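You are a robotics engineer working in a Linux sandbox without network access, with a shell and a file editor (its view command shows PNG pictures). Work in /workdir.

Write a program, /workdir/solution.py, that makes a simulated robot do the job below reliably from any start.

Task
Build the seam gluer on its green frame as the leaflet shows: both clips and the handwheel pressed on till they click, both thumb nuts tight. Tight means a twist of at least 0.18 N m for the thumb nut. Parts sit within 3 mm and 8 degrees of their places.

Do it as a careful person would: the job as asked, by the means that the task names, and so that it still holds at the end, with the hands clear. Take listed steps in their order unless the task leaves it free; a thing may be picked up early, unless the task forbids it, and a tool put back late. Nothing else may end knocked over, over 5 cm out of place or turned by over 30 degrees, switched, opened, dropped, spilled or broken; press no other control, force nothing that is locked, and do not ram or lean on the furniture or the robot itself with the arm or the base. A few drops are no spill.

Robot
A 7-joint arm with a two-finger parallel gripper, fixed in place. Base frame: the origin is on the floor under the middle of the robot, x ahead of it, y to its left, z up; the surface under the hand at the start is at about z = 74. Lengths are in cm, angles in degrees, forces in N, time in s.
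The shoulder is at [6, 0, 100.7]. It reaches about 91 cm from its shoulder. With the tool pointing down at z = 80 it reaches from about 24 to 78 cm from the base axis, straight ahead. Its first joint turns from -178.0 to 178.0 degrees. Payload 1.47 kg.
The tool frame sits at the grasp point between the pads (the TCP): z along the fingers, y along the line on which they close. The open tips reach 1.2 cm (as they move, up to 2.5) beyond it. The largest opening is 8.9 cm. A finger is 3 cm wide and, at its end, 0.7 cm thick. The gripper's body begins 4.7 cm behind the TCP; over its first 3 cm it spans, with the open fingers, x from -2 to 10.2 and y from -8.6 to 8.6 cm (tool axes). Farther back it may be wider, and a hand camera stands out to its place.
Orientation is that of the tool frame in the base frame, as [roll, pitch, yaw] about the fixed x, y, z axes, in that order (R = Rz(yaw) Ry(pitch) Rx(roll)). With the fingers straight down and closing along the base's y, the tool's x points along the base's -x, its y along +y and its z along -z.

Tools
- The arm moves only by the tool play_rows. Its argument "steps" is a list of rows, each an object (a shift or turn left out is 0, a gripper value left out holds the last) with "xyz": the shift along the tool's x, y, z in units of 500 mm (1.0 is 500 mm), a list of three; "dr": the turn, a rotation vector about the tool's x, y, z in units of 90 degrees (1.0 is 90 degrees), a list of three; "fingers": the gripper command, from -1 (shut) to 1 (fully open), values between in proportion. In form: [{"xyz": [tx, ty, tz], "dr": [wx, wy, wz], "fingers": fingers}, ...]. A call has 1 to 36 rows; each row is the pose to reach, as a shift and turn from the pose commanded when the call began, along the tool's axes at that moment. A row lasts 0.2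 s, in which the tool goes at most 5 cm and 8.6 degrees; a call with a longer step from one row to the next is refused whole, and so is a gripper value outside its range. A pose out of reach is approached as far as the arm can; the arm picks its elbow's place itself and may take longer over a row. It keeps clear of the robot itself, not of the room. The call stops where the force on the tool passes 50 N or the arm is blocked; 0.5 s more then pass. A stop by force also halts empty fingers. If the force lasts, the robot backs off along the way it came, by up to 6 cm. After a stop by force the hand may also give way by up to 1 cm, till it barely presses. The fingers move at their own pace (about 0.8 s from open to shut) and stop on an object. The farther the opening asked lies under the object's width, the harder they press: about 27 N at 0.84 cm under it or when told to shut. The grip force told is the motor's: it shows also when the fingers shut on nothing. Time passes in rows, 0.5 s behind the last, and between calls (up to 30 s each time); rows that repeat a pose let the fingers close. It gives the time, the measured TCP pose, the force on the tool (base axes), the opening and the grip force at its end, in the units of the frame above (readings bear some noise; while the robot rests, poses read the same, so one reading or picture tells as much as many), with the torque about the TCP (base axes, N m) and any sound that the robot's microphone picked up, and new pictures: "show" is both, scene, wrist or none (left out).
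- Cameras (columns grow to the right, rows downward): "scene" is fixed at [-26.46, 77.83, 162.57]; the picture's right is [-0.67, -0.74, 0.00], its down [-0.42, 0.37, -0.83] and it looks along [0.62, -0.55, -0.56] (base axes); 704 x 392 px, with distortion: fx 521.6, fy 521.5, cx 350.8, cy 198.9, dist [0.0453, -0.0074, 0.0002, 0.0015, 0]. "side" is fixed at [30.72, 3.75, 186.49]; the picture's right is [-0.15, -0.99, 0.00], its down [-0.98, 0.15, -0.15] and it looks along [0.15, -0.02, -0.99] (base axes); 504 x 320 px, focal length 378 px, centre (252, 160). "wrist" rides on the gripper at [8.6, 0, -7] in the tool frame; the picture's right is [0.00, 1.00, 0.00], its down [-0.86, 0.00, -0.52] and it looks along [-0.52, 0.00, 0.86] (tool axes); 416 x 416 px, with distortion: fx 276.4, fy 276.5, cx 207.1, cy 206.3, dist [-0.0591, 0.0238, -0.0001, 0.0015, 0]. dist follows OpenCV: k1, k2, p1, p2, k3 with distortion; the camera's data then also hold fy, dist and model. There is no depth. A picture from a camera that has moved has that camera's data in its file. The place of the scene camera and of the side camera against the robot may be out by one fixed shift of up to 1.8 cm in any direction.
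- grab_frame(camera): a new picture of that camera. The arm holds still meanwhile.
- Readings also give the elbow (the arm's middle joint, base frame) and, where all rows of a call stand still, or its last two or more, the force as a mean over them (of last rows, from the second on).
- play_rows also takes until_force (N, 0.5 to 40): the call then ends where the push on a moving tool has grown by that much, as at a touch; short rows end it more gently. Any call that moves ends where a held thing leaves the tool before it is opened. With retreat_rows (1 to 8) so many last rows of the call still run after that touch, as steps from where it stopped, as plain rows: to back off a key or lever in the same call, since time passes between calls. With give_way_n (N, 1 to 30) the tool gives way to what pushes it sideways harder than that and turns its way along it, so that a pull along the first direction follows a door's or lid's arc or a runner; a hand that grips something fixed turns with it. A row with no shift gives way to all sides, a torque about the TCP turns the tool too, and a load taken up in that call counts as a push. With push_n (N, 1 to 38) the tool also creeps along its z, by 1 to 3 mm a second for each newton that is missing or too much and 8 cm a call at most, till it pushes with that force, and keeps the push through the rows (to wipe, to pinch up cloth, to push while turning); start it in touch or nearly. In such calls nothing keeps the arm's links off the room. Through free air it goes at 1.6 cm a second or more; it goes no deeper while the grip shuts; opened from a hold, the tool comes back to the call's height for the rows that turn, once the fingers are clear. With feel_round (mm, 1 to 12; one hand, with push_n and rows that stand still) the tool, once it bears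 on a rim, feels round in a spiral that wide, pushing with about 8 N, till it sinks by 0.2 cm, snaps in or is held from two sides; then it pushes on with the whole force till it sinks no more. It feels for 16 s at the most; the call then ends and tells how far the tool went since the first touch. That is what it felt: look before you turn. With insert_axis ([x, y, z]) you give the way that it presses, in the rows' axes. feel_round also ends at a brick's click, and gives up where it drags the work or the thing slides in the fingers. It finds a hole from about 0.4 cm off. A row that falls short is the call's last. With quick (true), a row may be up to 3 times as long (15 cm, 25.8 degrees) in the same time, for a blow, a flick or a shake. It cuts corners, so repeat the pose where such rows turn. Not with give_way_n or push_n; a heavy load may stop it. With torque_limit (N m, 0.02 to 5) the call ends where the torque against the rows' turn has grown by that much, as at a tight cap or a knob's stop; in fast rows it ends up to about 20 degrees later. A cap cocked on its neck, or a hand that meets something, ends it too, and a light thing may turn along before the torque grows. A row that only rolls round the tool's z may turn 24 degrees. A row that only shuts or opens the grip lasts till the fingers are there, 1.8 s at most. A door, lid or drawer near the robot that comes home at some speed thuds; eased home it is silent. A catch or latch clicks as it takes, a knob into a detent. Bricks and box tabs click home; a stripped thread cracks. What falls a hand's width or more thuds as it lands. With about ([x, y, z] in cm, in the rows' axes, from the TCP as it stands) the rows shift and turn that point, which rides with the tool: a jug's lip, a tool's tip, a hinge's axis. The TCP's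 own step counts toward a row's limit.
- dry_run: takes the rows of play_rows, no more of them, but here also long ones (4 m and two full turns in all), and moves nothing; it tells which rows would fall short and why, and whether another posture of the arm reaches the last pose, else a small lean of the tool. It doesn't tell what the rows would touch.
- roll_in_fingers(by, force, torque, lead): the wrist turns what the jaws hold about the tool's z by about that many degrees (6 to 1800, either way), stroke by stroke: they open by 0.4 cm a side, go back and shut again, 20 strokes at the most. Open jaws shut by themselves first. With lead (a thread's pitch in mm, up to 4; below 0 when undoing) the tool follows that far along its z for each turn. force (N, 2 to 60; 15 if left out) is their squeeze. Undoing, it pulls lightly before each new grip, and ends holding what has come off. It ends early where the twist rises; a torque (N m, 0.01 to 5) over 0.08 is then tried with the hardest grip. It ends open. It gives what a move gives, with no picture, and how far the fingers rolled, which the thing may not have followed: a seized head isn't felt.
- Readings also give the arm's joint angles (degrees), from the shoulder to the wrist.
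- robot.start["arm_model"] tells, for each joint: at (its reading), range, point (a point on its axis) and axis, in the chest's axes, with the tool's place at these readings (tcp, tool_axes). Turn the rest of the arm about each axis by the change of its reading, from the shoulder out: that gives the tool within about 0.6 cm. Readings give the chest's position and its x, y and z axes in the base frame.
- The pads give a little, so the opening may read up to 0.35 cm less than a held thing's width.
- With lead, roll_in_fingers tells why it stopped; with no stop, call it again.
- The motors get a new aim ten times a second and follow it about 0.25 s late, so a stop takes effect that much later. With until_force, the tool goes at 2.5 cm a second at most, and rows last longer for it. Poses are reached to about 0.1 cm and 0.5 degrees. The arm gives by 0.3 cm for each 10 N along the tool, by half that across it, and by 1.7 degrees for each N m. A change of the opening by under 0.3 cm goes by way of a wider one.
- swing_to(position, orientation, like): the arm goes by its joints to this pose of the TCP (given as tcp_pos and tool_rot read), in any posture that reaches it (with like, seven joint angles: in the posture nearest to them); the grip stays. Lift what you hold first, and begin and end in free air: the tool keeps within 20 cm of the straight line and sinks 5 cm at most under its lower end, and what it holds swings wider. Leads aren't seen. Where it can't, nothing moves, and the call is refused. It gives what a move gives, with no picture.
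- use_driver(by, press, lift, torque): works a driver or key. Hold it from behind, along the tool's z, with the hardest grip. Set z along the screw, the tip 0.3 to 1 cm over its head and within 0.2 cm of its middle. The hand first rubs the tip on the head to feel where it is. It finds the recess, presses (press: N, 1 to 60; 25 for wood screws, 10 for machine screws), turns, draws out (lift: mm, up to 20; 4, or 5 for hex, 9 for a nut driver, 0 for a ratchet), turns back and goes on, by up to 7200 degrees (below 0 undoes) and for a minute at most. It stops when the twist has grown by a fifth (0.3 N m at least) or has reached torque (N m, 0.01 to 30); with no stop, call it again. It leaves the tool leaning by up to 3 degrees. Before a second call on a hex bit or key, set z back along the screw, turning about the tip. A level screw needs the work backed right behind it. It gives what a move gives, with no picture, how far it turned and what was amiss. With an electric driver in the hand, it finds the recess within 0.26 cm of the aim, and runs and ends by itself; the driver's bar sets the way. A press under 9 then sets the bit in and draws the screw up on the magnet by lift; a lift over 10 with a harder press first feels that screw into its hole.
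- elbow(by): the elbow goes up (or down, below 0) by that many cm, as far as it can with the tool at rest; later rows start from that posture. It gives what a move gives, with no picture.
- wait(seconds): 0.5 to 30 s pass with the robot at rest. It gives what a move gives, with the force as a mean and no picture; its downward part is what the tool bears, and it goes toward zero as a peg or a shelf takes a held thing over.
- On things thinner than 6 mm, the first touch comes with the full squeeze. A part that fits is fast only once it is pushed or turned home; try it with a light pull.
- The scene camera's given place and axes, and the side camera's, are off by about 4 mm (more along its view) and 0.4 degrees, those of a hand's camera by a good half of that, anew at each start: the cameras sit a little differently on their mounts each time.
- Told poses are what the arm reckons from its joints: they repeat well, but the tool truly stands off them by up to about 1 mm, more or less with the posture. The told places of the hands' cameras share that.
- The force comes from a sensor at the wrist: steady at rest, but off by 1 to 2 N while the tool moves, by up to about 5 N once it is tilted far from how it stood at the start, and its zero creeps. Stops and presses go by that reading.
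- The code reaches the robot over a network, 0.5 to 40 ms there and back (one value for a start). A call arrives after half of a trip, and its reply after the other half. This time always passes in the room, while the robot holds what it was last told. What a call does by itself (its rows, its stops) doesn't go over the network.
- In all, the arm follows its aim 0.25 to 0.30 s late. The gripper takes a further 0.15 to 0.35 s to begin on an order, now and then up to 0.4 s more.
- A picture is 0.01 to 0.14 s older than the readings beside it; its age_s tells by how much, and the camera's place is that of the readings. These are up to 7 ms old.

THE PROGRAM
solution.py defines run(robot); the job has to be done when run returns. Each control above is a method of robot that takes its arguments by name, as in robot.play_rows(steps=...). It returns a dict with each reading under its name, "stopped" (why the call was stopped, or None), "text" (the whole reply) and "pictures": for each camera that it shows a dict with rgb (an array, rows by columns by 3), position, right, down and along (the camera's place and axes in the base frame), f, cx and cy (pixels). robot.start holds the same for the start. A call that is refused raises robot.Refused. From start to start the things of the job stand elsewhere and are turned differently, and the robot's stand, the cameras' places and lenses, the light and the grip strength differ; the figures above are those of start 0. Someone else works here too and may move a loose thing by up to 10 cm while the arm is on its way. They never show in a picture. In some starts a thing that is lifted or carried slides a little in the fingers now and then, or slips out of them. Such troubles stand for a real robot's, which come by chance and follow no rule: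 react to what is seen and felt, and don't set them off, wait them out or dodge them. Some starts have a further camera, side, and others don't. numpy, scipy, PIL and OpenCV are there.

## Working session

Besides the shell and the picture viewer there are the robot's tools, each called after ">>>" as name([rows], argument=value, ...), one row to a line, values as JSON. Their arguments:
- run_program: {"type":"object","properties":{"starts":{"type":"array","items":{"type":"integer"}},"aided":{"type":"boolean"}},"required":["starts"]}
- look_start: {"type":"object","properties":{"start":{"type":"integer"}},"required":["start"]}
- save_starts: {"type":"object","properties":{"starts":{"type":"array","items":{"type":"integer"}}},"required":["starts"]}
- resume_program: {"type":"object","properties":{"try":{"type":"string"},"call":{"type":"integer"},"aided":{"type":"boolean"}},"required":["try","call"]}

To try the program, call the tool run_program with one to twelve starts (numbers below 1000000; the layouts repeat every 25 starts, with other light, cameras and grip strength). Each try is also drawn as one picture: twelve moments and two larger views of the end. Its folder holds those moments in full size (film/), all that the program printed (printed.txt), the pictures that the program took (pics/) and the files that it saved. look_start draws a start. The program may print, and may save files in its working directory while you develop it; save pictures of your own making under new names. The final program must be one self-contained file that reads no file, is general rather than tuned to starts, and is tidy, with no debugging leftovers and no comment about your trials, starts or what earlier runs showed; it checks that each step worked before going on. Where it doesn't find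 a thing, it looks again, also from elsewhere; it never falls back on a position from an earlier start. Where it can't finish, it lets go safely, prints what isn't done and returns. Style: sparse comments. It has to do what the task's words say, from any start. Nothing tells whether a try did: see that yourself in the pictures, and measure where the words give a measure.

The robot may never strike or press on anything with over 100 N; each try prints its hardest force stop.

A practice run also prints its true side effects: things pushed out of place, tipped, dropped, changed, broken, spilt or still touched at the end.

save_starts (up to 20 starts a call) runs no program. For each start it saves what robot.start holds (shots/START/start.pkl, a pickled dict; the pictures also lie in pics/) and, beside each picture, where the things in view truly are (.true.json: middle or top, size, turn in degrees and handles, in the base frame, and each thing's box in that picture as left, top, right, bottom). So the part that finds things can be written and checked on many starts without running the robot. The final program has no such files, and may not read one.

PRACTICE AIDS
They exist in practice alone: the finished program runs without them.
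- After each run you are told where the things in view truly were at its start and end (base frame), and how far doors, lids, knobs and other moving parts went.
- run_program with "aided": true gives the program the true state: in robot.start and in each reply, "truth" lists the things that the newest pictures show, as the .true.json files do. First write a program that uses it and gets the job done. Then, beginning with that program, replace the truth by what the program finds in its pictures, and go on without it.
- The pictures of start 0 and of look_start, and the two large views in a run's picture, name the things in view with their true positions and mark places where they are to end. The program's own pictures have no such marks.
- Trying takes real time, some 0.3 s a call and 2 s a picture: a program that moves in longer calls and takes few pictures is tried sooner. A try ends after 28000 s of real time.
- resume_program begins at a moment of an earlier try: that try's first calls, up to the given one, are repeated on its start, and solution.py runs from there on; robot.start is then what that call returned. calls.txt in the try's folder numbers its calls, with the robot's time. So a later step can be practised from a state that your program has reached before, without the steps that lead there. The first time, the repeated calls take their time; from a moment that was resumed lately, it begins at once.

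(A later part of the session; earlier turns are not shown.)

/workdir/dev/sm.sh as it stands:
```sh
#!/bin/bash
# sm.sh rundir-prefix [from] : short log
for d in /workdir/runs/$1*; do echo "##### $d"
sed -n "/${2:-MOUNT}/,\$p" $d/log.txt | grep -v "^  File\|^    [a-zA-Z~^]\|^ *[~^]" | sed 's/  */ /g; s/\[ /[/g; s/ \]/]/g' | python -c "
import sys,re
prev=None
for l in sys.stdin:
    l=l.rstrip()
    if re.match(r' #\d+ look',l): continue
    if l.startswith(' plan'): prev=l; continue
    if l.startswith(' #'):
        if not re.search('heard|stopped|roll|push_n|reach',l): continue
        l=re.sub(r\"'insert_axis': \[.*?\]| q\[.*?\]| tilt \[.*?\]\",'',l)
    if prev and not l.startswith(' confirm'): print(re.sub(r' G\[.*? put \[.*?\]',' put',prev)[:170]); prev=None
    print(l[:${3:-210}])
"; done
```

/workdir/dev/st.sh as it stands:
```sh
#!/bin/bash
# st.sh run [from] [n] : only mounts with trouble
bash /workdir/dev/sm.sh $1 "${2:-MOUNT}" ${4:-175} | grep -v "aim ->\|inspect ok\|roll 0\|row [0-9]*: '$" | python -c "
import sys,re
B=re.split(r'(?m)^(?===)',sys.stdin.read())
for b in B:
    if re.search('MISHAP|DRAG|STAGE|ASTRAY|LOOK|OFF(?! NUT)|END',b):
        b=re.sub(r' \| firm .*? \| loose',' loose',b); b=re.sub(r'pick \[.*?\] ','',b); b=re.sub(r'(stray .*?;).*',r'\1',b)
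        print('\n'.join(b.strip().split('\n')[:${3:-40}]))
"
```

View /workdir/out/m.png

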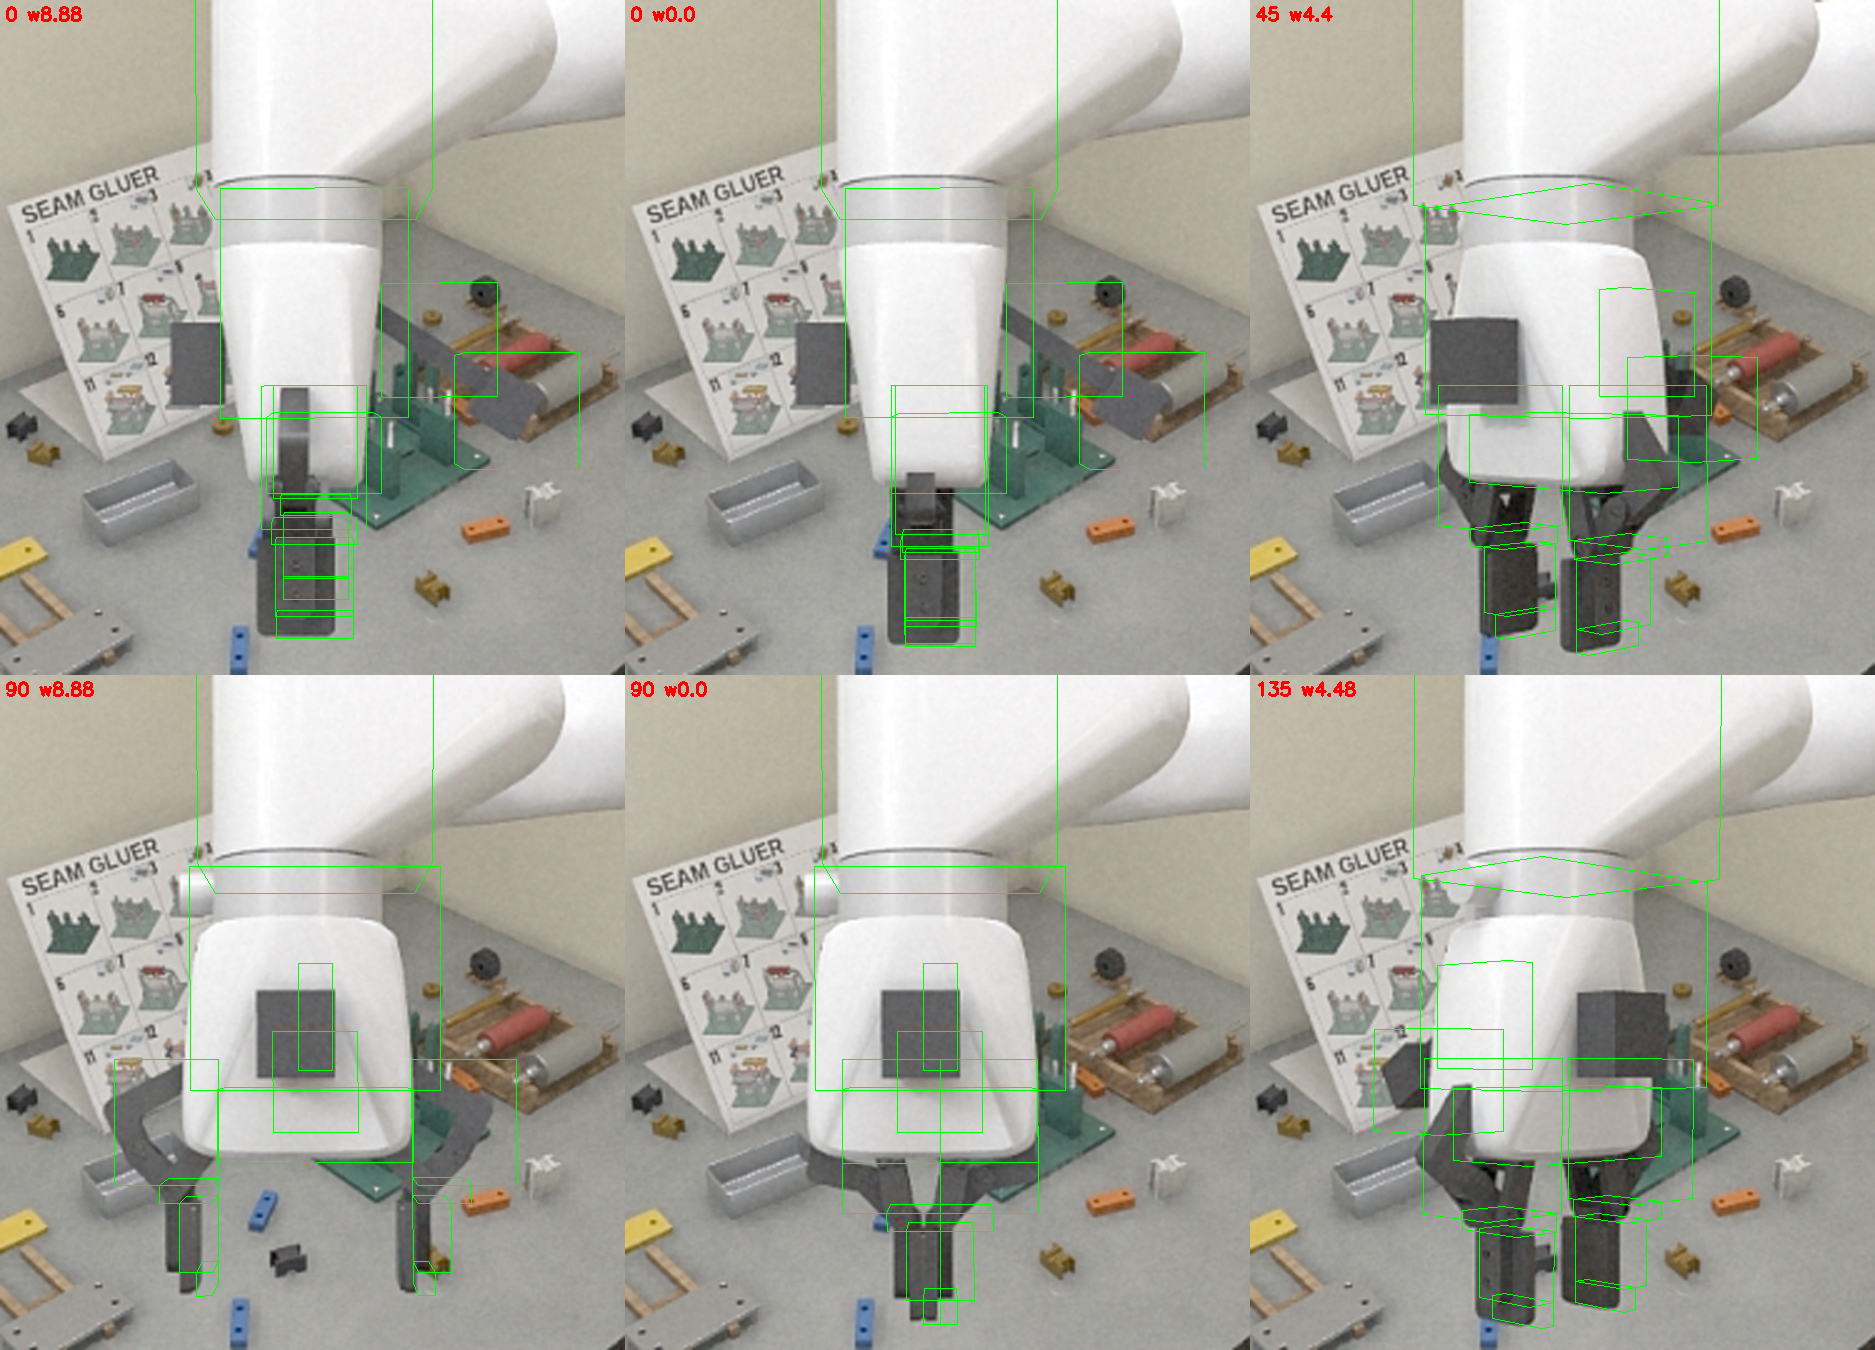

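```bash
cd /workdir/dev; grep -A9 "  rescue" ../runs/024_start0/log.txt | grep -v "look\|LOOK" | head -42 | cut -c1-200; bash st.sh 024_start6 MOUNT 30; bash st.sh 024_start9 MOUNT 30;  bash st.sh 024_start10 MOUNT 30
```

```text
  rescue [24.11 28.25  3.07] yaw -30.0 tilt [-20.  -34.6] open 4.5 by None
   #70 t147 play 14  -> [24.1  28.21 10.09] yaw -30.0 tilt [-19.9 -34.7] F[-0.3 -0.2  1.2] w4.52 q[-39   1  37  61] 
   #71 t150 play 13 {'until_force': 6} -> [24.1  28.25  4.06] yaw -30.0 tilt [-19.9 -34.7] F[-0.5  0.   1.2] w4.52 q[-38   1  33  64] 
   #72 t152 play 6 {'until_force': 5} -> [24.09 28.24  2.99] yaw -30.0 tilt [-19.9 -34.7] F[-0.7  0.1  1. ] w4.52 q[-38   1  32  64] 
   #73 t154 play 2  -> [24.1  28.26  3.03] yaw -30.0 tilt [-19.9 -34.7] F[-0.3 -0.4  0.8] w3.72 q[-38   1  32  64] 
   #74 t155 play 5  -> [24.1  28.27 10.02] yaw -29.9 tilt [-20.  -34.5] F[-0.5 -0.1 -0.2] w3.72 q[-39   0  37  61] 
   #75 t161 play 24  -> [ 5.15 26.7  13.12] yaw 59.8 tilt [ 32.8 -19.1] F[ 0.3 -0.6  0.2] w3.72 q[ 11  58  26 -95] 
   #76 t169 play 36 {'until_force': 4} -> [ 5.12 26.73  4.31] yaw 59.8 tilt [ 32.8 -19.1] F[-0.7 -0.2  0. ] w3.72 q[  16   70   19 -111] 
   #77 t171 play 6 {'until_force': 4} -> [ 5.13 26.78  3.14] yaw 59.9 tilt [ 32.9 -19.1] F[ 0.2 -0.3  0.7] w3.72 q[  15   73   19 -114] stopped in row 6: '
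   #78 t172 play 2  -> [ 5.06 26.69  3.13] yaw 59.9 tilt [ 32.9 -19.1] F[-0.2 -0.3  0.4] w4.28 q[  15   73   19 -114] 
--
  rescue [28.78 27.82  4.37] yaw 94.1 tilt [  2.3 -32.9] open 0.0 by [-13.   0.   0.]
   #206 t432 play 11  -> [28.78 27.81 11.27] yaw 93.9 tilt [  2.2 -32.6] F[-0.7  0.1  0.3] w0.00 q[  3 -15  35 -69] 
   #207 t434 play 12 {'until_force': 6} -> [28.74 27.83  5.25] yaw 93.9 tilt [  2.2 -32.7] F[-0.5  0.1  0.6] w0.00 q[  2 -16  30 -68] 
   #208 t437 play 16 {'until_force': 3} -> [28.81 27.82  4.66] yaw 93.8 tilt [  2.1 -32.8] F[-1.2 -0.1  0.7] w0.00 q[  2 -16  29 -67] stopped in row 10: '
   #209 t438 play 4  -> [28.86 27.83  4.58] yaw 94.2 tilt [  2.1 -33.1] F[-2.3 -0.2  3.6] w0.00 q[  1 -16  29 -67] 
   #210 t444 play 26 {'until_force': 14} -> [15.81 27.82  4.27] yaw 93.8 tilt [  2.1 -32.9] F[ 0.  -0.1  0.6] w0.00 q[-10 -22   6 -52] 
   #211 t446 play 5  -> [15.79 27.81 11.27] yaw 93.8 tilt [  2.1 -32.8] F[-0.5  0.4  0.3] w0.00 q[ -6 -22  14 -56] 
   #212 t448 play 7  -> [15.8  27.76 19.46] yaw 93.8 tilt [  2.1 -32.8] F[-0.7  0.4  0.6] w0.00 q[ -1 -19  24 -60] 
   #213 t451 play 15  -> [10.43 15.1  21.44] yaw -6.5 tilt [ -3.1 -27.9] F[-0.6  0.2  0.2] w8.88 q[-21  -6  26  21] 
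--
  rescue [28.6  28.33  4.14] yaw 74.0 tilt [-12.4 -43.3] open 0.0 by [-13.   0.   0.]
   #233 t490 play 10  -> [28.63 28.36 11.25] yaw 74.0 tilt [-12.3 -43.3] F[-0.4  0.3  0.9] w0.00 q[-21 -22  27 -31] 
   #234 t493 play 13 {'until_force': 6} -> [28.56 28.32  5.08] yaw 74.0 tilt [-12.4 -43.4] F[-0.8 -0.4  1.1] w0.00 q[-22 -22  23 -27] 
   #235 t496 play 16 {'until_force': 3} -> [28.58 28.37  4.16] yaw 74.0 tilt [-12.3 -43.3] F[-0.7 -0.3  1.8] w0.00 q[-22 -22  23 -27] stopped in row 13: '
   #236 t498 play 4  -> [28.63 28.4   4.15] yaw 73.9 tilt [-12.3 -43.6] F[-1.4 -0.1  5.1] w0.00 q[-23 -23  23 -26] 
   #237 t504 play 27 {'until_force': 14} -> [15.49 28.33  3.49] yaw 74.2 tilt [-12.5 -43.2] F[-0.6  0.1  0.3] w0.00 q[-41 -31   4  -8] 
   #238 t505 play 5  -> [15.55 28.32 10.48] yaw 74.1 tilt [-12.5 -43.1] F[-0.7 -0.1  0.7] w0.00 q[-39 -32  10 -14] 
   #239 t507 play 8  -> [15.62 28.3  19.49] yaw 74.1 tilt [-12.5 -43.1] F[-0.6  0.3  0.8] w0.00 q[-36 -31  20 -21] 
   #240 t511 play 14  -> [10.48 15.15 21.54] yaw -6.6 tilt [ -2.9 -27.7] F[-0.4  0.1  0.8] w8.88 q[-34   3  27  15] 
--
  rescue [29.25 28.06  4.46] yaw 44.0 tilt [-12.4 -43.3] open 0.0 by [-13.   0.   0.]
   #260 t561 play 14  -> [29.24 28.05 11.41] yaw 44.3 tilt [-12.3 -42.9] F[-0.8  0.2  0.7] w0.00 q[-30  -5  27 -11] 
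   #261 t564 play 12 {'until_force': 6} -> [29.27 28.07  5.52] yaw 44.1 tilt [-12.1 -43.3] F[-0.2  0.   1.1] w0.00 q[-31  -5  23  -7] 
   #262 t567 play 16 {'until_force': 3} -> [29.26 28.14  4.5 ] yaw 44.1 tilt [-12.1 -43.3] F[-0.9  0.   1.8] w0.00 q[-31  -5  23  -7] stopped in row 14: '
   #263 t569 play 4  -> [29.23 28.07  4.49] yaw 44.1 tilt [-12.1 -43.4] F[-1.7 -0.3  4.9] w0.00 q[-32  -5  23  -6] 
   #264 t574 play 26 {'until_force': 14} -> [16.55 28.15  4.46] yaw 44.0 tilt [-12.1 -44.1] F[1.9 0.1 9.1] w0.00 q[-44  -8   2   3] 
   #265 t576 play 5  -> [16.24 28.13 10.77] yaw 44.1 tilt [-12.1 -43.3] F[-0.4 -0.2  0.6] w0.00 q[-44 -10   8   0] 
   #266 t578 play 8  -> [16.29 28.27 19.52] yaw 44.1 tilt [-12.1 -43.3] F[-0.2 -0.3  0.9] w0.00 q[-46 -12  17  -4] 
   #267 t581 play 10  -> [10.4  15.3  21.52] yaw -7.0 tilt [ -3.5 -27.9] F[-0.4 -0.1  1. ] w8.88 q[-44   8  27  12] 
--
  rescue [ -1.04 -13.57   2.66] yaw -90.0 tilt [ 0. -0.] open 5.8 by None
== MOUNT BLOCK (0, 7.42, 9.67) after call 169 real 548 robot 437
 confirm 0.82 moved [0.02 -0.02 -0.03] 180.0 T-E [0.01 0.03 0.02]
 plan BLOCK at [77.59 21.97 74.98] cost 1.4 yaw 32.7 tilt [7. -10.9] w3.20 put yaw 90.0 tilt [13. -0.] drop 0.0 STAGE
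 held 0.67 slid [-0.04 -0. -0.01] 0.0 loose 0.68 [-0.14 -0.01 0.05] 0.1 T-E [0.06 0.02 -0.]
 confirm 0.75 moved [0.07 -0.03 0.] 0.2 T-E [0.01 0.01 0.02]
 plan BLOCK at [53.89 14.59 74.98] cost 0.6 yaw 0.2 tilt [-0. -0.] w1.92 put yaw -0.0 tilt [0. -0.] drop 0.0 direct
 held 0.65 slid [-0.04 -0.01 0.] 0.1 loose 0.69 [-0.13 -0.03 0.07] 0.3 T-E [-0. 0.02 0.02]
== MOUNT CLIP (0, 7.42, 11.83) after call 215 real 646 robot 529
 confirm 0.84 moved [0.01 0.03 -0.01] 0.2 T-E [0.09 0.04 0.06]
 plan CLIP at [65.91 -47.64 74.64] NONE
 DRAG CLIP
 rescue [8.96 -40.29 3.07] yaw -90.0 tilt [-40. 0.] open 5.6 by None
 #225 t444 play 2 -> [9.02 -40.29 3.09] yaw -90.0 F[-0.4 -0.6 0.] w1.80 stopped in row 2: the held thing left the tool; the commanded pose is now the measured one
 LOOK FOR CLIP
 stray [-21.11 -17.19 0.01] r[-0.2 0.2 29.9] 0.85 T-E [0.05 -0.1 0.05];
 stray [-21.12 -17.18 0.01] r[0.3 0. 30.] 0.87 T-E [0.06 -0.1 0.06];
 confirm 0.89 moved [-0. -0. -0.01] 0.4 T-E [0.06 -0.1 0.06]
 plan CLIP at [35.84 -23.9 74.64] cost 0.5 yaw 29.8 tilt [0. -0.] w1.80 put yaw -0.0 tilt [0. -0.] drop 0.0 direct
 held 0.65 slid [-0.04 -0.01 -0.] 0.2 loose 0.71 [-0.09 -0.03 0.01] 1.1 T-E [0.05 0.08 0.07]
 #258 t510 play 9 {'until_force': 25} -> [0.01 7.37 14.74] yaw 0.1 F[-7.5 -1.4 9.6] w1.80 heard: snap
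== MOUNT WHEEL (0, -9.9, 5.8) after call 262 real 758 robot 634
 confirm 0.75 moved [0.03 0.06 0.06] 0.2
 plan WHEEL at [71.21 -41.35 76.48] cost 1.2 yaw -0.2 tilt [-0.1 -22.] w2.02 put yaw -90.0 tilt [0. 0.] drop 0.0 STAGE
 held 0.60 slid [-0.44 -0.07 0.22] 29.1 loose 0.74 [-0.44 -0.07 0.22] 29.1
 held 0.74 slid [-0. -0. -0.] 0.1 loose 0.75 [-0. -0.01 0.] 14.6
 confirm 0.60 moved [0.08 0.38 0.02] 51.0
 plan WHEEL at [35.19 -24.05 76.04] cost 4.0 yaw -180.3 tilt [-0. -6.] w4.20 put yaw -90.0 tilt [6. -0.] drop 0.0 direct
 held 0.40 slid [0.02 -0.01 -0.] 0.0 loose 0.44 [-0.04 -0.01 0.06] 1.2
 #291 t584 play 9 {'until_force': 25} -> [-0.07 -10.46 7.15] yaw -90.1 F[-0.4 -6.7 -1.4] w4.08 heard: snap
== MOUNT GUIDE (-5.52, -4.4, 8.0) after call 326 real 961 robot 815
 confirm 0.79 moved [-0.11 0.16 -0.09] 0.3 T-E [-0.01 -0.03 0.06]
 plan GUIDE at [86.01 32.33 74.54] cost 14.9 yaw 50.4 tilt [34.7 -28.7] w1.60 put yaw 60.0 tilt [39. -22.5] drop 0.0 STAGE
 held 0.81 slid [-0.02 -0.03 -0.02] 0.0 loose 0.83 [0.03 -0.07 -0.1] 0.9 T-E [-0. -0.01 0.05]
 confirm 0.84 moved [0.02 0.02 0.] 0.4 T-E [0.02 0.07 0.06]
 plan GUIDE at [64.28 21.23 74.54] cost 0.9 yaw 60.4 tilt [-0. 0.] w1.60 put yaw -0.0 tilt [0. -0.] drop 0.0 direct
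 held 0.67 slid [-0.02 -0.03 0.] 0.1 loose 0.69 [-0.13 -0.06 0.11] 1.0 T-E [0.09 0.01 0.05]
== MOUNT GUIDE (-5.52, 4.4, 8.0) after call 354 real 1030 robot 880
 LOOK FOR GUIDE
 stray [-10.96 33.87 0.08] r[1.3 -0.2 53.8] 0.86 T-E [-0.04 -0.04 -0.02];
 stray [-11.03 33.82 -0.] r[-0.1 -0. 54.] 0.84 T-E [0.03 -0. 0.06];
 confirm 0.85 moved [0.01 -0.01 -0.] 0.2 T-E [0.02 0.01 0.06]
 plan GUIDE at [45.98 27.09 74.54] cost 0.9 yaw 53.8 tilt [0. -0.] w1.60 put yaw -0.0 tilt [0. -0.] drop 0.0 direct
 held 0.75 slid [-0.03 -0.01 0.] 0.3 loose 0.75 [-0.11 -0.01 0.06] 0.5 T-E [0.01 -0.03 0.1]
== MOUNT NUT (-6.92, 4.4, 10.05) after call 422 real 1376 robot 1220
 confirm 0.76 moved [-0.08 -0.06 -0.] 1.3 T-E [0.06 0.03 0.05]
 plan NUT at [76.44 -35.53 74.65] cost 1.3 yaw -30.0 tilt [-11. -19.1] w2.57 put yaw 60.0 tilt [19. -11.] drop 0.0 direct
 held 0.67 slid [-0.02 0.05 -0.01] 0.0 loose 0.68 [-0.02 0.08 -0.03] 1.3 T-E [0.12 0.01 0.08]
 OFF NUT [0.05 0.02 -0.8]
END real 1660s robot 1503 cpu 120
== MOUNT LOW (0, 7.42, 4.0) after call 62 real 266 robot 155
 confirm 0.79 moved [-0.07 0.04 -0.1] 178.8 T-E [-0.06 -0.11 -0.05]
 plan LOW at [29.66 25.51 74.95] cost 3.0 yaw -33.1 tilt [0. 0.] w1.92 put yaw -0.0 tilt [0. -0.] drop 0.3 direct
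 MISHAP the grip on the low bronze bearing failed
 confirm LOST
 plan LOW at [29.66 25.51 74.95] cost 3.1 yaw 146.9 tilt [0. 0.] w1.92 put yaw -0.0 tilt [0. -0.] drop 0.3 direct
 MISHAP the low bronze bearing isn't where it was
 LOOK FOR LOW
 stray [-30.84 18.31 0.01] r[-0. 0.2 -26.] 0.72 T-E [-0.01 -0.01 -0.06];
 stray [-30.78 18.38 0.01] r[-0.1 0.1 -25.9] 0.69 T-E [-0.07 -0.07 -0.06];
 confirm 0.78 moved [0.01 -0.03 -0.] 0.3 T-E [-0.08 -0.04 -0.05]
 plan LOW at [26.28 21.64 74.95] cost 3.0 yaw -26.2 tilt [-0. 0.] w1.92 put yaw -0.0 tilt [0. -0.] drop 0.3 direct
 held 0.72 slid [-0.02 0.01 0.] 0.1 loose 0.72 [-0.04 0.02 0.01] 0.3 T-E [-0.05 -0.03 -0.1]
== MOUNT CLIP (0, 7.42, 11.83) after call 224 real 666 robot 530
 confirm 0.70 moved [0.11 0.03 -0.07] 0.4
 plan CLIP at [79.5 -37.55 74.75] NONE
 DRAG CLIP
 rescue [22.1 -40.22 2.98] yaw -60.0 tilt [-41.6 -24.] open 5.8 by None
 LOOK FOR CLIP
 stray [-21.89 -27.63 0.05] r[1.1 -0.9 -25.9] 0.81 ;
 stray [-21.95 -27.67 0.01] r[-0.1 -0. -25.6] 0.77 ;
 confirm 0.83 moved [0.04 0.02 -0.01] 0.3
 plan CLIP at [35.14 -24.35 74.75] cost 0.5 yaw -25.8 tilt [-0. 0.] w1.80 put yaw -0.0 tilt [0. -0.] drop 0.0 direct
 held 0.70 slid [0.01 -0.01 0.] 0.2 loose 0.73 [-0.03 -0.02 0.06] 0.6
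 #265 t524 play 9 {'until_force': 25} -> [-0.03 7.35 14.75] yaw 0.1 F[-6.3 -3.4 11.4] w1.78 heard: snap
== MOUNT PLATE (6.2, 0, 7.0) after call 285 real 827 robot 679
 confirm 0.87 moved [0.04 -0.18 -0.09] 0.9 T-E [-0.12 0.12 -0.06]
 plan PLATE at [64.42 35.88 74.46] cost 1.6 yaw 89.5 tilt [-0. 0.] w3.80 put yaw 90.0 tilt [0. -0.] drop 0.0 direct
 #294 t578 play 13 -> [6.22 1.46 19.33] yaw 89.8 F[-0.3 -1.5 -1.] w0.00 heard: thud | stopped in row 12: the held thing left the tool; the commanded pose is now the measured o
 MISHAP a move fell short (stopped in row 12: the held thing left the tool; the commanded pose is now the measured one)
 LOOK FOR PLATE
 stray [6.78 17.13 0.05] r[-0. 1.6 -0.1] 0.71 T-E [0.06 -0.12 -0.11];
 stray [6.87 17.01 0.03] r[-0.1 0.6 -0.1] 0.77 T-E [-0.03 -0. -0.09];
 confirm 0.85 moved [-0.04 -0.01 -0.03] 0.7 T-E [0.02 0. -0.06]
 plan PLATE at [63.88 20.3 74.46] cost 1.6 yaw 89.7 tilt [-0. 0.] w3.80 put yaw 90.0 tilt [0. -0.] drop 0.0 direct
 held 0.80 slid [-0.01 -0.01 -0.] 0.2 loose 0.81 [-0.03 -0.02 -0.01] 0.3 T-E [0.01 0.02 -0.09]
== MOUNT NUT (-6.92, 4.4, 10.05) after call 391 real 1302 robot 1136
 confirm 0.80 moved [0.32 0.08 -0.25] 8.0 T-E [-0.28 -0.02 -0.06]
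 plan NUT at [82.88 -24.68 74.76] cost 2.6 yaw 0.0 tilt [-0. -30.] w2.57 put yaw 60.0 tilt [26. -15.] drop 0.0 direct
 held 0.62 slid [-0.34 -0.06 -0.2] 0.0 loose 0.61 [-0.38 -0.06 -0.17] 1.6 T-E [0.02 0.03 -0.01]
 held 0.62 slid [-0. 0. -0.] 0.0 loose 0.63 [-0.09 0.01 0.05] 2.7 T-E [-0.04 0.02 -0.]
 #406 t934 play 5 {'push_n': 10, 'feel_round': 4, } -> [-6.99 4.28 12.89] yaw 59.9 F[0.1 -0.1 1.] w2.52 the tool went since the first touch: [-0.07, -0.03, -0.74] | stopped in
 OFF NUT [-0.03 0.01 -0.91]
END real 1573s robot 1405 cpu 121
== MOUNT PLATE (6.2, 0, 7.0) after call 230 real 711 robot 573
 plan PLATE at [70.42 47.35 74.65] NONE
 #231 t449 play 14 -> [3.25 26.64 21.56] yaw 16.3 F[0.6 -0.4 0.7] w8.88 heard: pop
 confirm 0.71 moved [0.01 -0.04 -0.22] 4.3 T-E [-0.03 -0.01 -0.03]
 plan PLATE at [70.43 47.31 74.43] NONE
 DRAG PLATE
 rescue [13.39 43.23 2.84] yaw 90.0 tilt [56. -0.] open 7.1 by None
 LOOK FOR PLATE
 stray [-23.4 -26.46 0.08] r[0.4 1.7 -41.9] 0.81 T-E [0.04 -0.06 -0.1];
 stray [-23.44 -26.45 0.05] r[0.3 1.1 -42.] 0.78 T-E [0.08 -0.07 -0.07];
 confirm 0.84 moved [0.01 0.01 -0.04] 1.1 T-E [0.07 -0.08 -0.03]
 plan PLATE at [33.53 -23.12 74.43] cost 1.7 yaw 48.0 tilt [-0. 0.] w3.80 put yaw 89.9 tilt [0. -0.] drop 0.0 direct
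 MISHAP the grip on the yellow delivery plate failed
 confirm LOST
 plan PLATE at [33.53 -23.12 74.43] cost 1.7 yaw -132.0 tilt [-0. 0.] w3.80 put yaw -90.1 tilt [0. -0.] drop 0.0 direct
 MISHAP the yellow delivery plate isn't where it was
 LOOK FOR PLATE
 stray [-22.73 -30.41 0.05] r[0.5 1.3 -42.7] 0.79 T-E [0.07 -0.01 -0.07];
 stray [-22.74 -30.39 0.04] r[0.4 1. -42.8] 0.79 T-E [0.08 -0.03 -0.06];
 confirm 0.83 moved [0.02 0.02 -0.03] 1.0 T-E [0.06 -0.05 -0.03]
 plan PLATE at [34.24 -27.05 74.43] cost 1.6 yaw 47.2 tilt [-0. 0.] w3.80 put yaw 89.9 tilt [0. -0.] drop 0.0 direct
 held 0.81 slid [0. -0.02 -0.] 0.1 loose 0.81 [-0. -0.04 0.01] 0.1 T-E [0.03 0. -0.02]
== MOUNT NUT (-6.92, 4.4, 10.05) after call 375 real 1291 robot 1133
 confirm 0.56 moved [-0.02 0.03 -0.09] 0.6
 plan NUT at [78.62 -39.29 74.74] cost 7.2 yaw 120.0 tilt [-26. -15.] w2.57 put yaw -30.1 tilt [15. 26.] drop 0.0 direct
 held 0.70 slid [-0.21 -0.01 0.11] 0.0 loose 0.76 [-0.09 -0.01 -0.03] 1.1
 #387 t915 play 5 {'push_n': 10, 'feel_round': 4, } -> [-5.48 3.58 12.82] yaw -29.6 F[0.3 -1.1 1.9] w2.52 the tool went since the first touch: [-0.38, 0.14, -0.79] | stopped i
 OFF NUT [0.04 -0.01 -0.89]
END real 1582s robot 1423 cpu 109
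```

```bash
cd /workdir/dev; sed -n '/MOUNT WHEEL/,/MOUNT FEED/p' ../runs/024_start10/log.txt | grep -v "look$" | sed -n '1,26p' | cut -c1-210; grep -n "heard" ../runs/024_start10/log.txt | cut -c1-200; grep -c "pop" ../runs/02*/log.txt ../runs/01[5-9]*/log.txt
```

```text
== MOUNT WHEEL (0, -9.9, 5.8) after call 214 real 657 robot 526
  plan WHEEL at [ 71.18 -31.41  76.58] cost 4.7 pick [ 13.94 -36.17   4.21] yaw 90.4 tilt [  6. -10.] w4.20 G[-0.   -1.59  1.68] put [  0.   -11.49   7.48] yaw 89.9 tilt [ 6. -0.] drop 0.0 direct
   #215 t419 play 15  -> [ 13.98 -36.16  11.08] yaw 90.4 tilt [ 6.2 -9.7] F[0.1 0.1 0.5] w5.68 q[  30  -18   68 -114] 
  confirm 0.61 moved [ 0.04  0.1  -0.01] 0.4 
  plan WHEEL at [ 71.22 -31.32  76.57] cost 4.7 pick [ 13.97 -36.07   4.2 ] yaw 90.0 tilt [  5.9 -10. ] w4.20 G[-0.   -1.59  1.68] put [  0.   -11.49   7.48] yaw 89.9 tilt [ 6. -0.] drop 0.0 direct
   #217 t423 play 1  -> [ 14.05 -35.97  11.08] yaw 90.3 tilt [ 6.1 -9.8] F[ 0.3 -0.3  0.5] w5.68 q[  30  -18   68 -113] 
   #218 t426 play 12 {'until_force': 6} -> [ 14.04 -36.     5.13] yaw 89.8 tilt [ 6.  -9.9] F[0.3 0.  0.9] w5.68 q[  29  -18   61 -113] 
   #219 t428 play 6 {'until_force': 5} -> [ 14.02 -36.01   4.07] yaw 89.8 tilt [ 6.  -9.9] F[0.4 0.  0.4] w5.68 q[  29  -18   60 -113] 
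   #220 t430 play 2  -> [ 14.08 -36.06   4.1 ] yaw 89.9 tilt [  5.9 -10. ] F[0.6 0.  0.8] w4.05 q[  29  -18   60 -113] 
   #221 t432 play 5  -> [ 14.05 -36.03  11.12] yaw 89.9 tilt [  5.9 -10. ] F[0.2 0.1 0.4] w4.05 q[  29  -17   68 -113] 
   #222 t434 play 9  -> [  0.02 -16.81  17.33] yaw 89.7 tilt [ 6.  -0.1] F[ 0.1 -0.3  0.4] w4.05 q[  37   -6   60 -102] 
  held 0.47 slid [-0.2   0.07 -0.02] 0.0 | firm [-0.2   0.07 -0.02] | loose 0.49 [-0.14  0.08 -0.1 ] 0.8 
   #224 t436 play 4  -> [  0.04 -14.01   7.38] yaw 89.6 tilt [ 6.  -0.2] F[0.2 0.2 0.5] w4.05 q[ 33 -12  45 -96] 
  aim -> tool [  0.01 -11.28   7.37] yaw 89.8 tilt [ 6.  -0.1] drop 0.0
   #225 t438 play 10 {'until_force': 7} -> [ -0.04 -11.68   7.31] yaw 90.1 tilt [ 6.  -0.1] F[ 0.3  0.  -0.3] w4.05 q[ 34 -12  44 -94] 
   #226 t441 play 9 {'until_force': 25} -> [ -0.01 -11.25   7.27] yaw 89.7 tilt [ 5.8 -0.1] F[-0.1 -8.1  0.1] w4.05 q[ 35 -13  44 -92] heard: snap
   #227 t442 play 4  -> [ -0.04 -11.25   7.28] yaw 89.6 tilt [ 5.8 -0.1] F[ 1.6 -3.4 -1.2] w4.05 q[ 35 -13  44 -92] 
   #228 t444 play 2  -> [ -0.04 -11.26   7.27] yaw 89.6 tilt [ 5.8 -0.1] F[ 0.  -0.1  1. ] w4.61 q[ 35 -13  44 -92] 
   #229 t445 play 5  -> [ -0.01 -11.08  14.32] yaw 90.1 tilt [ 5.8 -0.1] F[0.7 0.  0.6] w4.61 q[ 38  -7  54 -95] 
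== MOUNT PLATE (6.2, 0, 7.0) after call 230 real 711 robot 573
  plan PLATE at [70.42 47.35 74.65] NONE
   #231 t449 play 14  -> [ 3.25 26.64 21.56] yaw 16.3 tilt [  8.  -26.5] F[ 0.6 -0.4  0.7] w8.88 q[ 32 -28  30  34] heard: pop
   #233 t451 play 4  -> [-1.24 33.59 21.6 ] yaw 36.6 tilt [ 16.9 -22.7] F[0.1 0.  0.6] w8.88 q[ 43 -23  27  16] 
   #235 t452 play 4  -> [-6.4  39.62 21.62] yaw 56.6 tilt [ 23.7 -15.4] F[0.  0.  0.7] w8.88 q[ 53 -18  28  -2] 
  confirm 0.71 moved [ 0.01 -0.04 -0.22] 4.3 T-E [-0.03 -0.01 -0.03]
  plan PLATE at [70.43 47.31 74.43] NONE
294:   #194 t380 play 9 {'until_force': 25} -> [ 0.01 -7.47 15.13] yaw -89.8 tilt [5.9 0.2] F[-3.8  0.3  9.6] w4.80 q[ 9  5 54 81] heard: snap
316:   #210 t408 play 9 {'until_force': 25} -> [ 0.08  7.37 14.83] yaw 0.2 tilt [-0.2  6. ] F[-4.3 -1.5 10.1] w1.81 q[ 29 -10  63  18] heard: snap
338:   #226 t441 play 9 {'until_force': 25} -> [ -0.01 -11.25   7.27] yaw 89.7 tilt [ 5.8 -0.1] F[-0.1 -8.1  0.1] w4.05 q[ 35 -13  44 -92] heard: snap
345:   #231 t449 play 14  -> [ 3.25 26.64 21.56] yaw 16.3 tilt [  8.  -26.5] F[ 0.6 -0.4  0.7] w8.88 q[ 32 -28  30  34] heard: pop
442:   #305 t596 play 15 {'until_force': 20} -> [ 0.05 -7.42 15.61] yaw 89.7 tilt [0.  0.1] F[-1.  -0.1  1.8] w0.00 q[ 44 -14  55 -84] heard: snap | stopped in row 15: '
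../runs/020_start10/log.txt:1
../runs/021_start10/log.txt:1
../runs/022_start0/log.txt:0
../runs/022_start1/log.txt:0
../runs/022_start2/log.txt:0
../runs/022_start6/log.txt:0
../runs/023_start0/log.txt:0
../runs/023_start1/log.txt:0
../runs/023_start7/log.txt:0
../runs/023_start9/log.txt:0
../runs/024_start0/log.txt:0
../runs/024_start10/log.txt:1
../runs/024_start6/log.txt:0
../runs/024_start9/log.txt:0
../runs/015_start1/log.txt:0
../runs/015_start3/log.txt:1
../runs/016_start0/log.txt:0
../runs/016_start10/log.txt:0
../runs/016_start4/log.txt:0
../runs/016_start6/log.txt:0
../runs/016_start7/log.txt:0
../runs/016_start8/log.txt:0
../runs/017_start0/log.txt:0
../runs/017_start10/log.txt:2
../runs/017_start4/log.txt:1
../runs/017_start6/log.txt:4
../runs/018_start6/log.txt:1
../runs/019_start10/log.txt:1
```

```bash
cd /workdir/dev; for r in 019_start10 020_start10 021_start10 017_start10 017_start4 018_start6 017_start6 015_start3; do echo == $r; grep "heard" ../runs/$r/log.txt | cut -c1-175; done; sed -n '/MOUNT CLIP (0, -7/,/MOUNT WHEEL/p' ../runs/024_start10/log.txt | grep -v "look$" | cut -c1-190 | sed -n '9,18p;30,40p'
```

```text
== 019_start10
   #257 t499 play 6 {'until_force': 25} -> [ -0.04 -10.99   8.13] yaw 89.8 tilt [-0.3  0. ] F[ 0.  -9.2  0.3] w4.05 q[ 42 -25  47 -81] heard: pop, snap
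   #264 t515 play 5 {'until_force': 22} -> [ 0.1  -7.27 15.63] yaw 89.9 tilt [0.  0.1] F[-0.8 -0.1  2.6] w0.00 q[ 48 -16  56 -83] heard: snap | stopped in row 5: '
== 020_start10
   #247 t482 play 36 {'until_force': 2} -> [  0.02 -11.05   8.51] yaw 90.0 tilt [0.  0.1] F[ 0.3 -0.2  0.4] w4.07 q[ 37 -20  46 -84] heard: pop | stopped in row 28: '
== 021_start10
   #304 t616 play 9 {'until_force': 25} -> [ -0.06 -11.21   7.33] yaw -89.8 tilt [11.9  0.1] F[-1.7 -8.5  0.8] w4.07 q[ 46 -14  47  87] heard: snap
   #317 t641 play 5  -> [  0.05 -13.74  14.74] yaw -90.0 tilt [ 0.2 -0.2] F[-0.3  0.1  0.3] w0.00 q[ 46 -18  55  91] heard: pop
== 017_start10
   #224 t439 play 9 {'until_force': 25} -> [-0.01 -7.56 15.26] yaw -89.9 tilt [12.  -0.1] F[-5.7  2.1 10.9] w4.80 q[14 10 56 75] heard: snap
   #240 t467 play 9 {'until_force': 25} -> [ 0.19  7.41 14.99] yaw 0.6 tilt [ 0.2 12.1] F[-4.2 -0.7 10.9] w1.81 q[ 33 -12  72  19] heard: snap
   #256 t500 play 5 {'push_n': 10, 'feel_round': 4, 'insert_axis': [0.9999941336775573, 0.0010149287562931989, -0.0032714721595873903]} -> [ -0.07 -10.7    7.89] yaw 89.8 tilt
   #257 t501 play 4 {'until_force': 7} -> [  0.04 -11.39   8.14] yaw 90.1 tilt [-0.4  0.3] F[-0.1 -0.2 -1.5] w4.05 q[ 42 -25  47 -82] heard: pop
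== 017_start4
   #220 t425 play 9 {'until_force': 25} -> [ 0.02 -6.01 14.47] yaw 89.9 tilt [-12.5  -0.1] F[-5.2  0.1 11.4] w4.80 q[ 28 -24  55 -73] heard: snap
   #238 t462 play 5 {'until_force': 25} -> [-0.01  6.71 13.48] yaw 90.4 tilt [37.8 -0.1] F[-5.  -0.6 14.8] w4.80 q[  56   19   48 -104] heard: snap
   #254 t491 play 9 {'until_force': 25} -> [ -0.02 -10.88   8.04] yaw 89.7 tilt [ 0.4 -0.1] F[-1.  -7.6 -0.6] w4.06 q[ 34 -18  45 -86] heard: pop
== 018_start6
   #248 t482 play 9 {'until_force': 25} -> [ -0.11 -11.05   8.17] yaw 89.3 tilt [-0.1 -0.1] F[-0.1 -2.3 -0.3] w4.08 q[  18  -10   46 -102] heard: pop
== 017_start6
   #201 t400 play 9 {'until_force': 25} -> [-0.03 -7.43 14.17] yaw -89.8 tilt [ 0.1 -0.2] F[-7.8  2.7 12.1] w4.80 q[-27  11  53  67] heard: snap
   #230 t446 play 9 {'until_force': 25} -> [-0.05  7.97 14.11] yaw -89.5 tilt [-8.  -0.1] F[-7.2  0.5  9.9] w4.80 q[-8 -8 52 98] heard: snap
   #254 t510 play 5 {'until_force': 25} -> [  0.   -10.2    8.09] yaw -90.5 tilt [-0.1 -0.3] F[-0.9 -9.4 -0.9] w4.12 q[-12   7  45  67] heard: snap, pop
   #269 t536 play 5  -> [ -0.01 -10.52  14.32] yaw -90.7 tilt [11.6  0.3] F[-2.4  0.1 -5.5] w4.15 q[-14  18  62  58] heard: pop
   #270 t538 play 6  -> [  0.21 -16.15  17.98] yaw -89.9 tilt [11.9 -0.8] F[-1.   1.2  4. ] w4.15 q[-15  18  70  53] heard: pop, thud
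   #274 t540 play 2  -> [ -0.19 -16.25  16.36] yaw -90.1 tilt [26.8 -0.3] F[-0.1  0.2 -1. ] w4.08 q[-13  29  82  46] heard: thud, thud, thud
   #276 t541 play 1  -> [ -0.01 -16.37  16.79] yaw -89.6 tilt [26.5  0.1] F[-1.5  1.6 -2.8] w4.08 q[-13  28  82  46] heard: thud
   #279 t547 play 9 {'until_force': 25} -> [ -0.1  -11.81   6.79] yaw -90.9 tilt [27.4 -0.4] F[  4.3 -14.4  -5.6] w4.04 q[-10  32  67  43] heard: snap
   #411 t948 play 4  -> [  0.2  -13.38  15.87] yaw -90.0 tilt [-0.5 -1.5] F[-0.7 -0.6 -0.7] w4.37 q[ 48 -22  58  84] heard: pop | stops so far: 1, the hardest at 50 N | stoppe
== 015_start3
   #215 t428 play 9 {'until_force': 25} -> [-0.01 -7.22 14.52] yaw -90.2 tilt [-12.2  -0.1] F[-5.3  0.2 11.8] w4.80 q[-30  -6  50  87] heard: snap
   #231 t454 play 9 {'until_force': 25} -> [-0.01  7.34 14.22] yaw 89.8 tilt [-0.  -0.2] F[-5.7 -0.8 11.2] w4.80 q[  7  -2  52 -82] heard: snap
   #247 t483 play 9 {'until_force': 25} -> [  0.08 -10.91   8.13] yaw 89.9 tilt [ 0.5 -0. ] F[  0.8 -10.6  -1.5] w4.03 q[  -2    2   44 -105] heard: pop
   #187 t369 play 6 {'until_force': 5} -> [  5.74 -11.15   3.34] yaw -55.4 tilt [4.8 3.6] F[0.1 0.1 0.4] w6.29 q[10 -3 50 48] 
   #188 t371 play 2  -> [  5.75 -11.15   3.35] yaw -55.4 tilt [4.7 3.5] F[0.2 0.3 0.5] w4.80 q[10 -3 50 48] 
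   #189 t373 play 5  -> [  5.71 -11.21  10.32] yaw -55.4 tilt [4.8 3.6] F[-0.3 -0.5  0.4] w4.80 q[13 -3 58 48] 
   #190 t375 play 9  -> [-0.03 -7.48 16.93] yaw -90.0 tilt [6.1 0.3] F[0.2 0.1 0.5] w4.80 q[ 9  5 57 81] 
  held 0.74 slid [-0.02 -0.    0.  ] 0.1 | firm [-0.04 -0.01  0.01] | loose 0.77 [-0.05 -0.01  0.04] 1.3 T-E [0.06 0.03 0.  ]
   #192 t376 play 1  -> [-0.02 -7.49 16.94] yaw -90.0 tilt [6.  0.3] F[0.1 0.1 0.5] w4.80 q[ 9  5 57 81] 
  aim -> tool [ 0.01 -7.5  15.18] yaw -89.8 tilt [5.9 0.2] drop 0.0
   #193 t378 play 6 {'until_force': 7} -> [-0.01 -7.52 15.65] yaw -90.0 tilt [6.  0.3] F[ 0.1 -0.2  0.5] w4.80 q[ 9  5 55 80] 
   #194 t380 play 9 {'until_force': 25} -> [ 0.01 -7.47 15.13] yaw -89.8 tilt [5.9 0.2] F[-3.8  0.3  9.6] w4.80 q[ 9  5 54 81] heard: snap
   #195 t382 play 4  -> [ 0.01 -7.47 15.13] yaw -89.8 tilt [5.9 0.2] F[-1.3  0.   4.4] w4.80 q[ 9  5 54 81] 
   #205 t399 play 5  -> [-10.76 -39.1   10.05] yaw 53.7 tilt [-4.9  3.5] F[ 0.7 -0.1  0.4] w1.81 q[  4 -10  48 -86] 
   #206 t403 play 15  -> [ 0.09  7.41 16.6 ] yaw -0.3 tilt [-0.1  5.8] F[ 0.4 -0.2  0.4] w1.81 q[29 -9 65 18] 
  held 0.72 slid [-0.02 -0.02  0.  ] 0.6 | firm [-0.03 -0.04  0.  ] | loose 0.71 [-0.04 -0.04  0.01] 0.3 
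   #208 t404 play 1  -> [ 0.08  7.44 16.61] yaw 0.3 tilt [-0.1  5.8] F[0.5 0.  0.2] w1.81 q[29 -9 65 18] 
  aim -> tool [ 0.12  7.43 14.88] yaw 0.2 tilt [-0.2  6. ] drop 0.0
   #209 t405 play 6 {'until_force': 7} -> [ 0.12  7.43 15.35] yaw 0.2 tilt [-0.1  5.8] F[ 0.4 -0.4  0.5] w1.81 q[ 29 -10  63  18] 
   #210 t408 play 9 {'until_force': 25} -> [ 0.08  7.37 14.83] yaw 0.2 tilt [-0.2  6. ] F[-4.3 -1.5 10.1] w1.81 q[ 29 -10  63  18] heard: snap
   #211 t409 play 4  -> [ 0.08  7.37 14.83] yaw 0.2 tilt [-0.2  6. ] F[-0.7 -0.5  3.1] w1.81 q[ 29 -10  63  18] 
   #212 t410 play 2  -> [ 0.09  7.38 14.75] yaw 0.2 tilt [-0.2  5.9] F[0.  0.  0.5] w2.39 q[ 29 -10  63  18] 
   #213 t412 play 5  -> [ 0.04  7.4  21.73] yaw 0.2 tilt [-0.2  5.9] F[0.3 0.3 0.6] w2.39 q[29 -7 73 17] 
== MOUNT WHEEL (0, -9.9, 5.8) after call 214 real 657 robot 526
```

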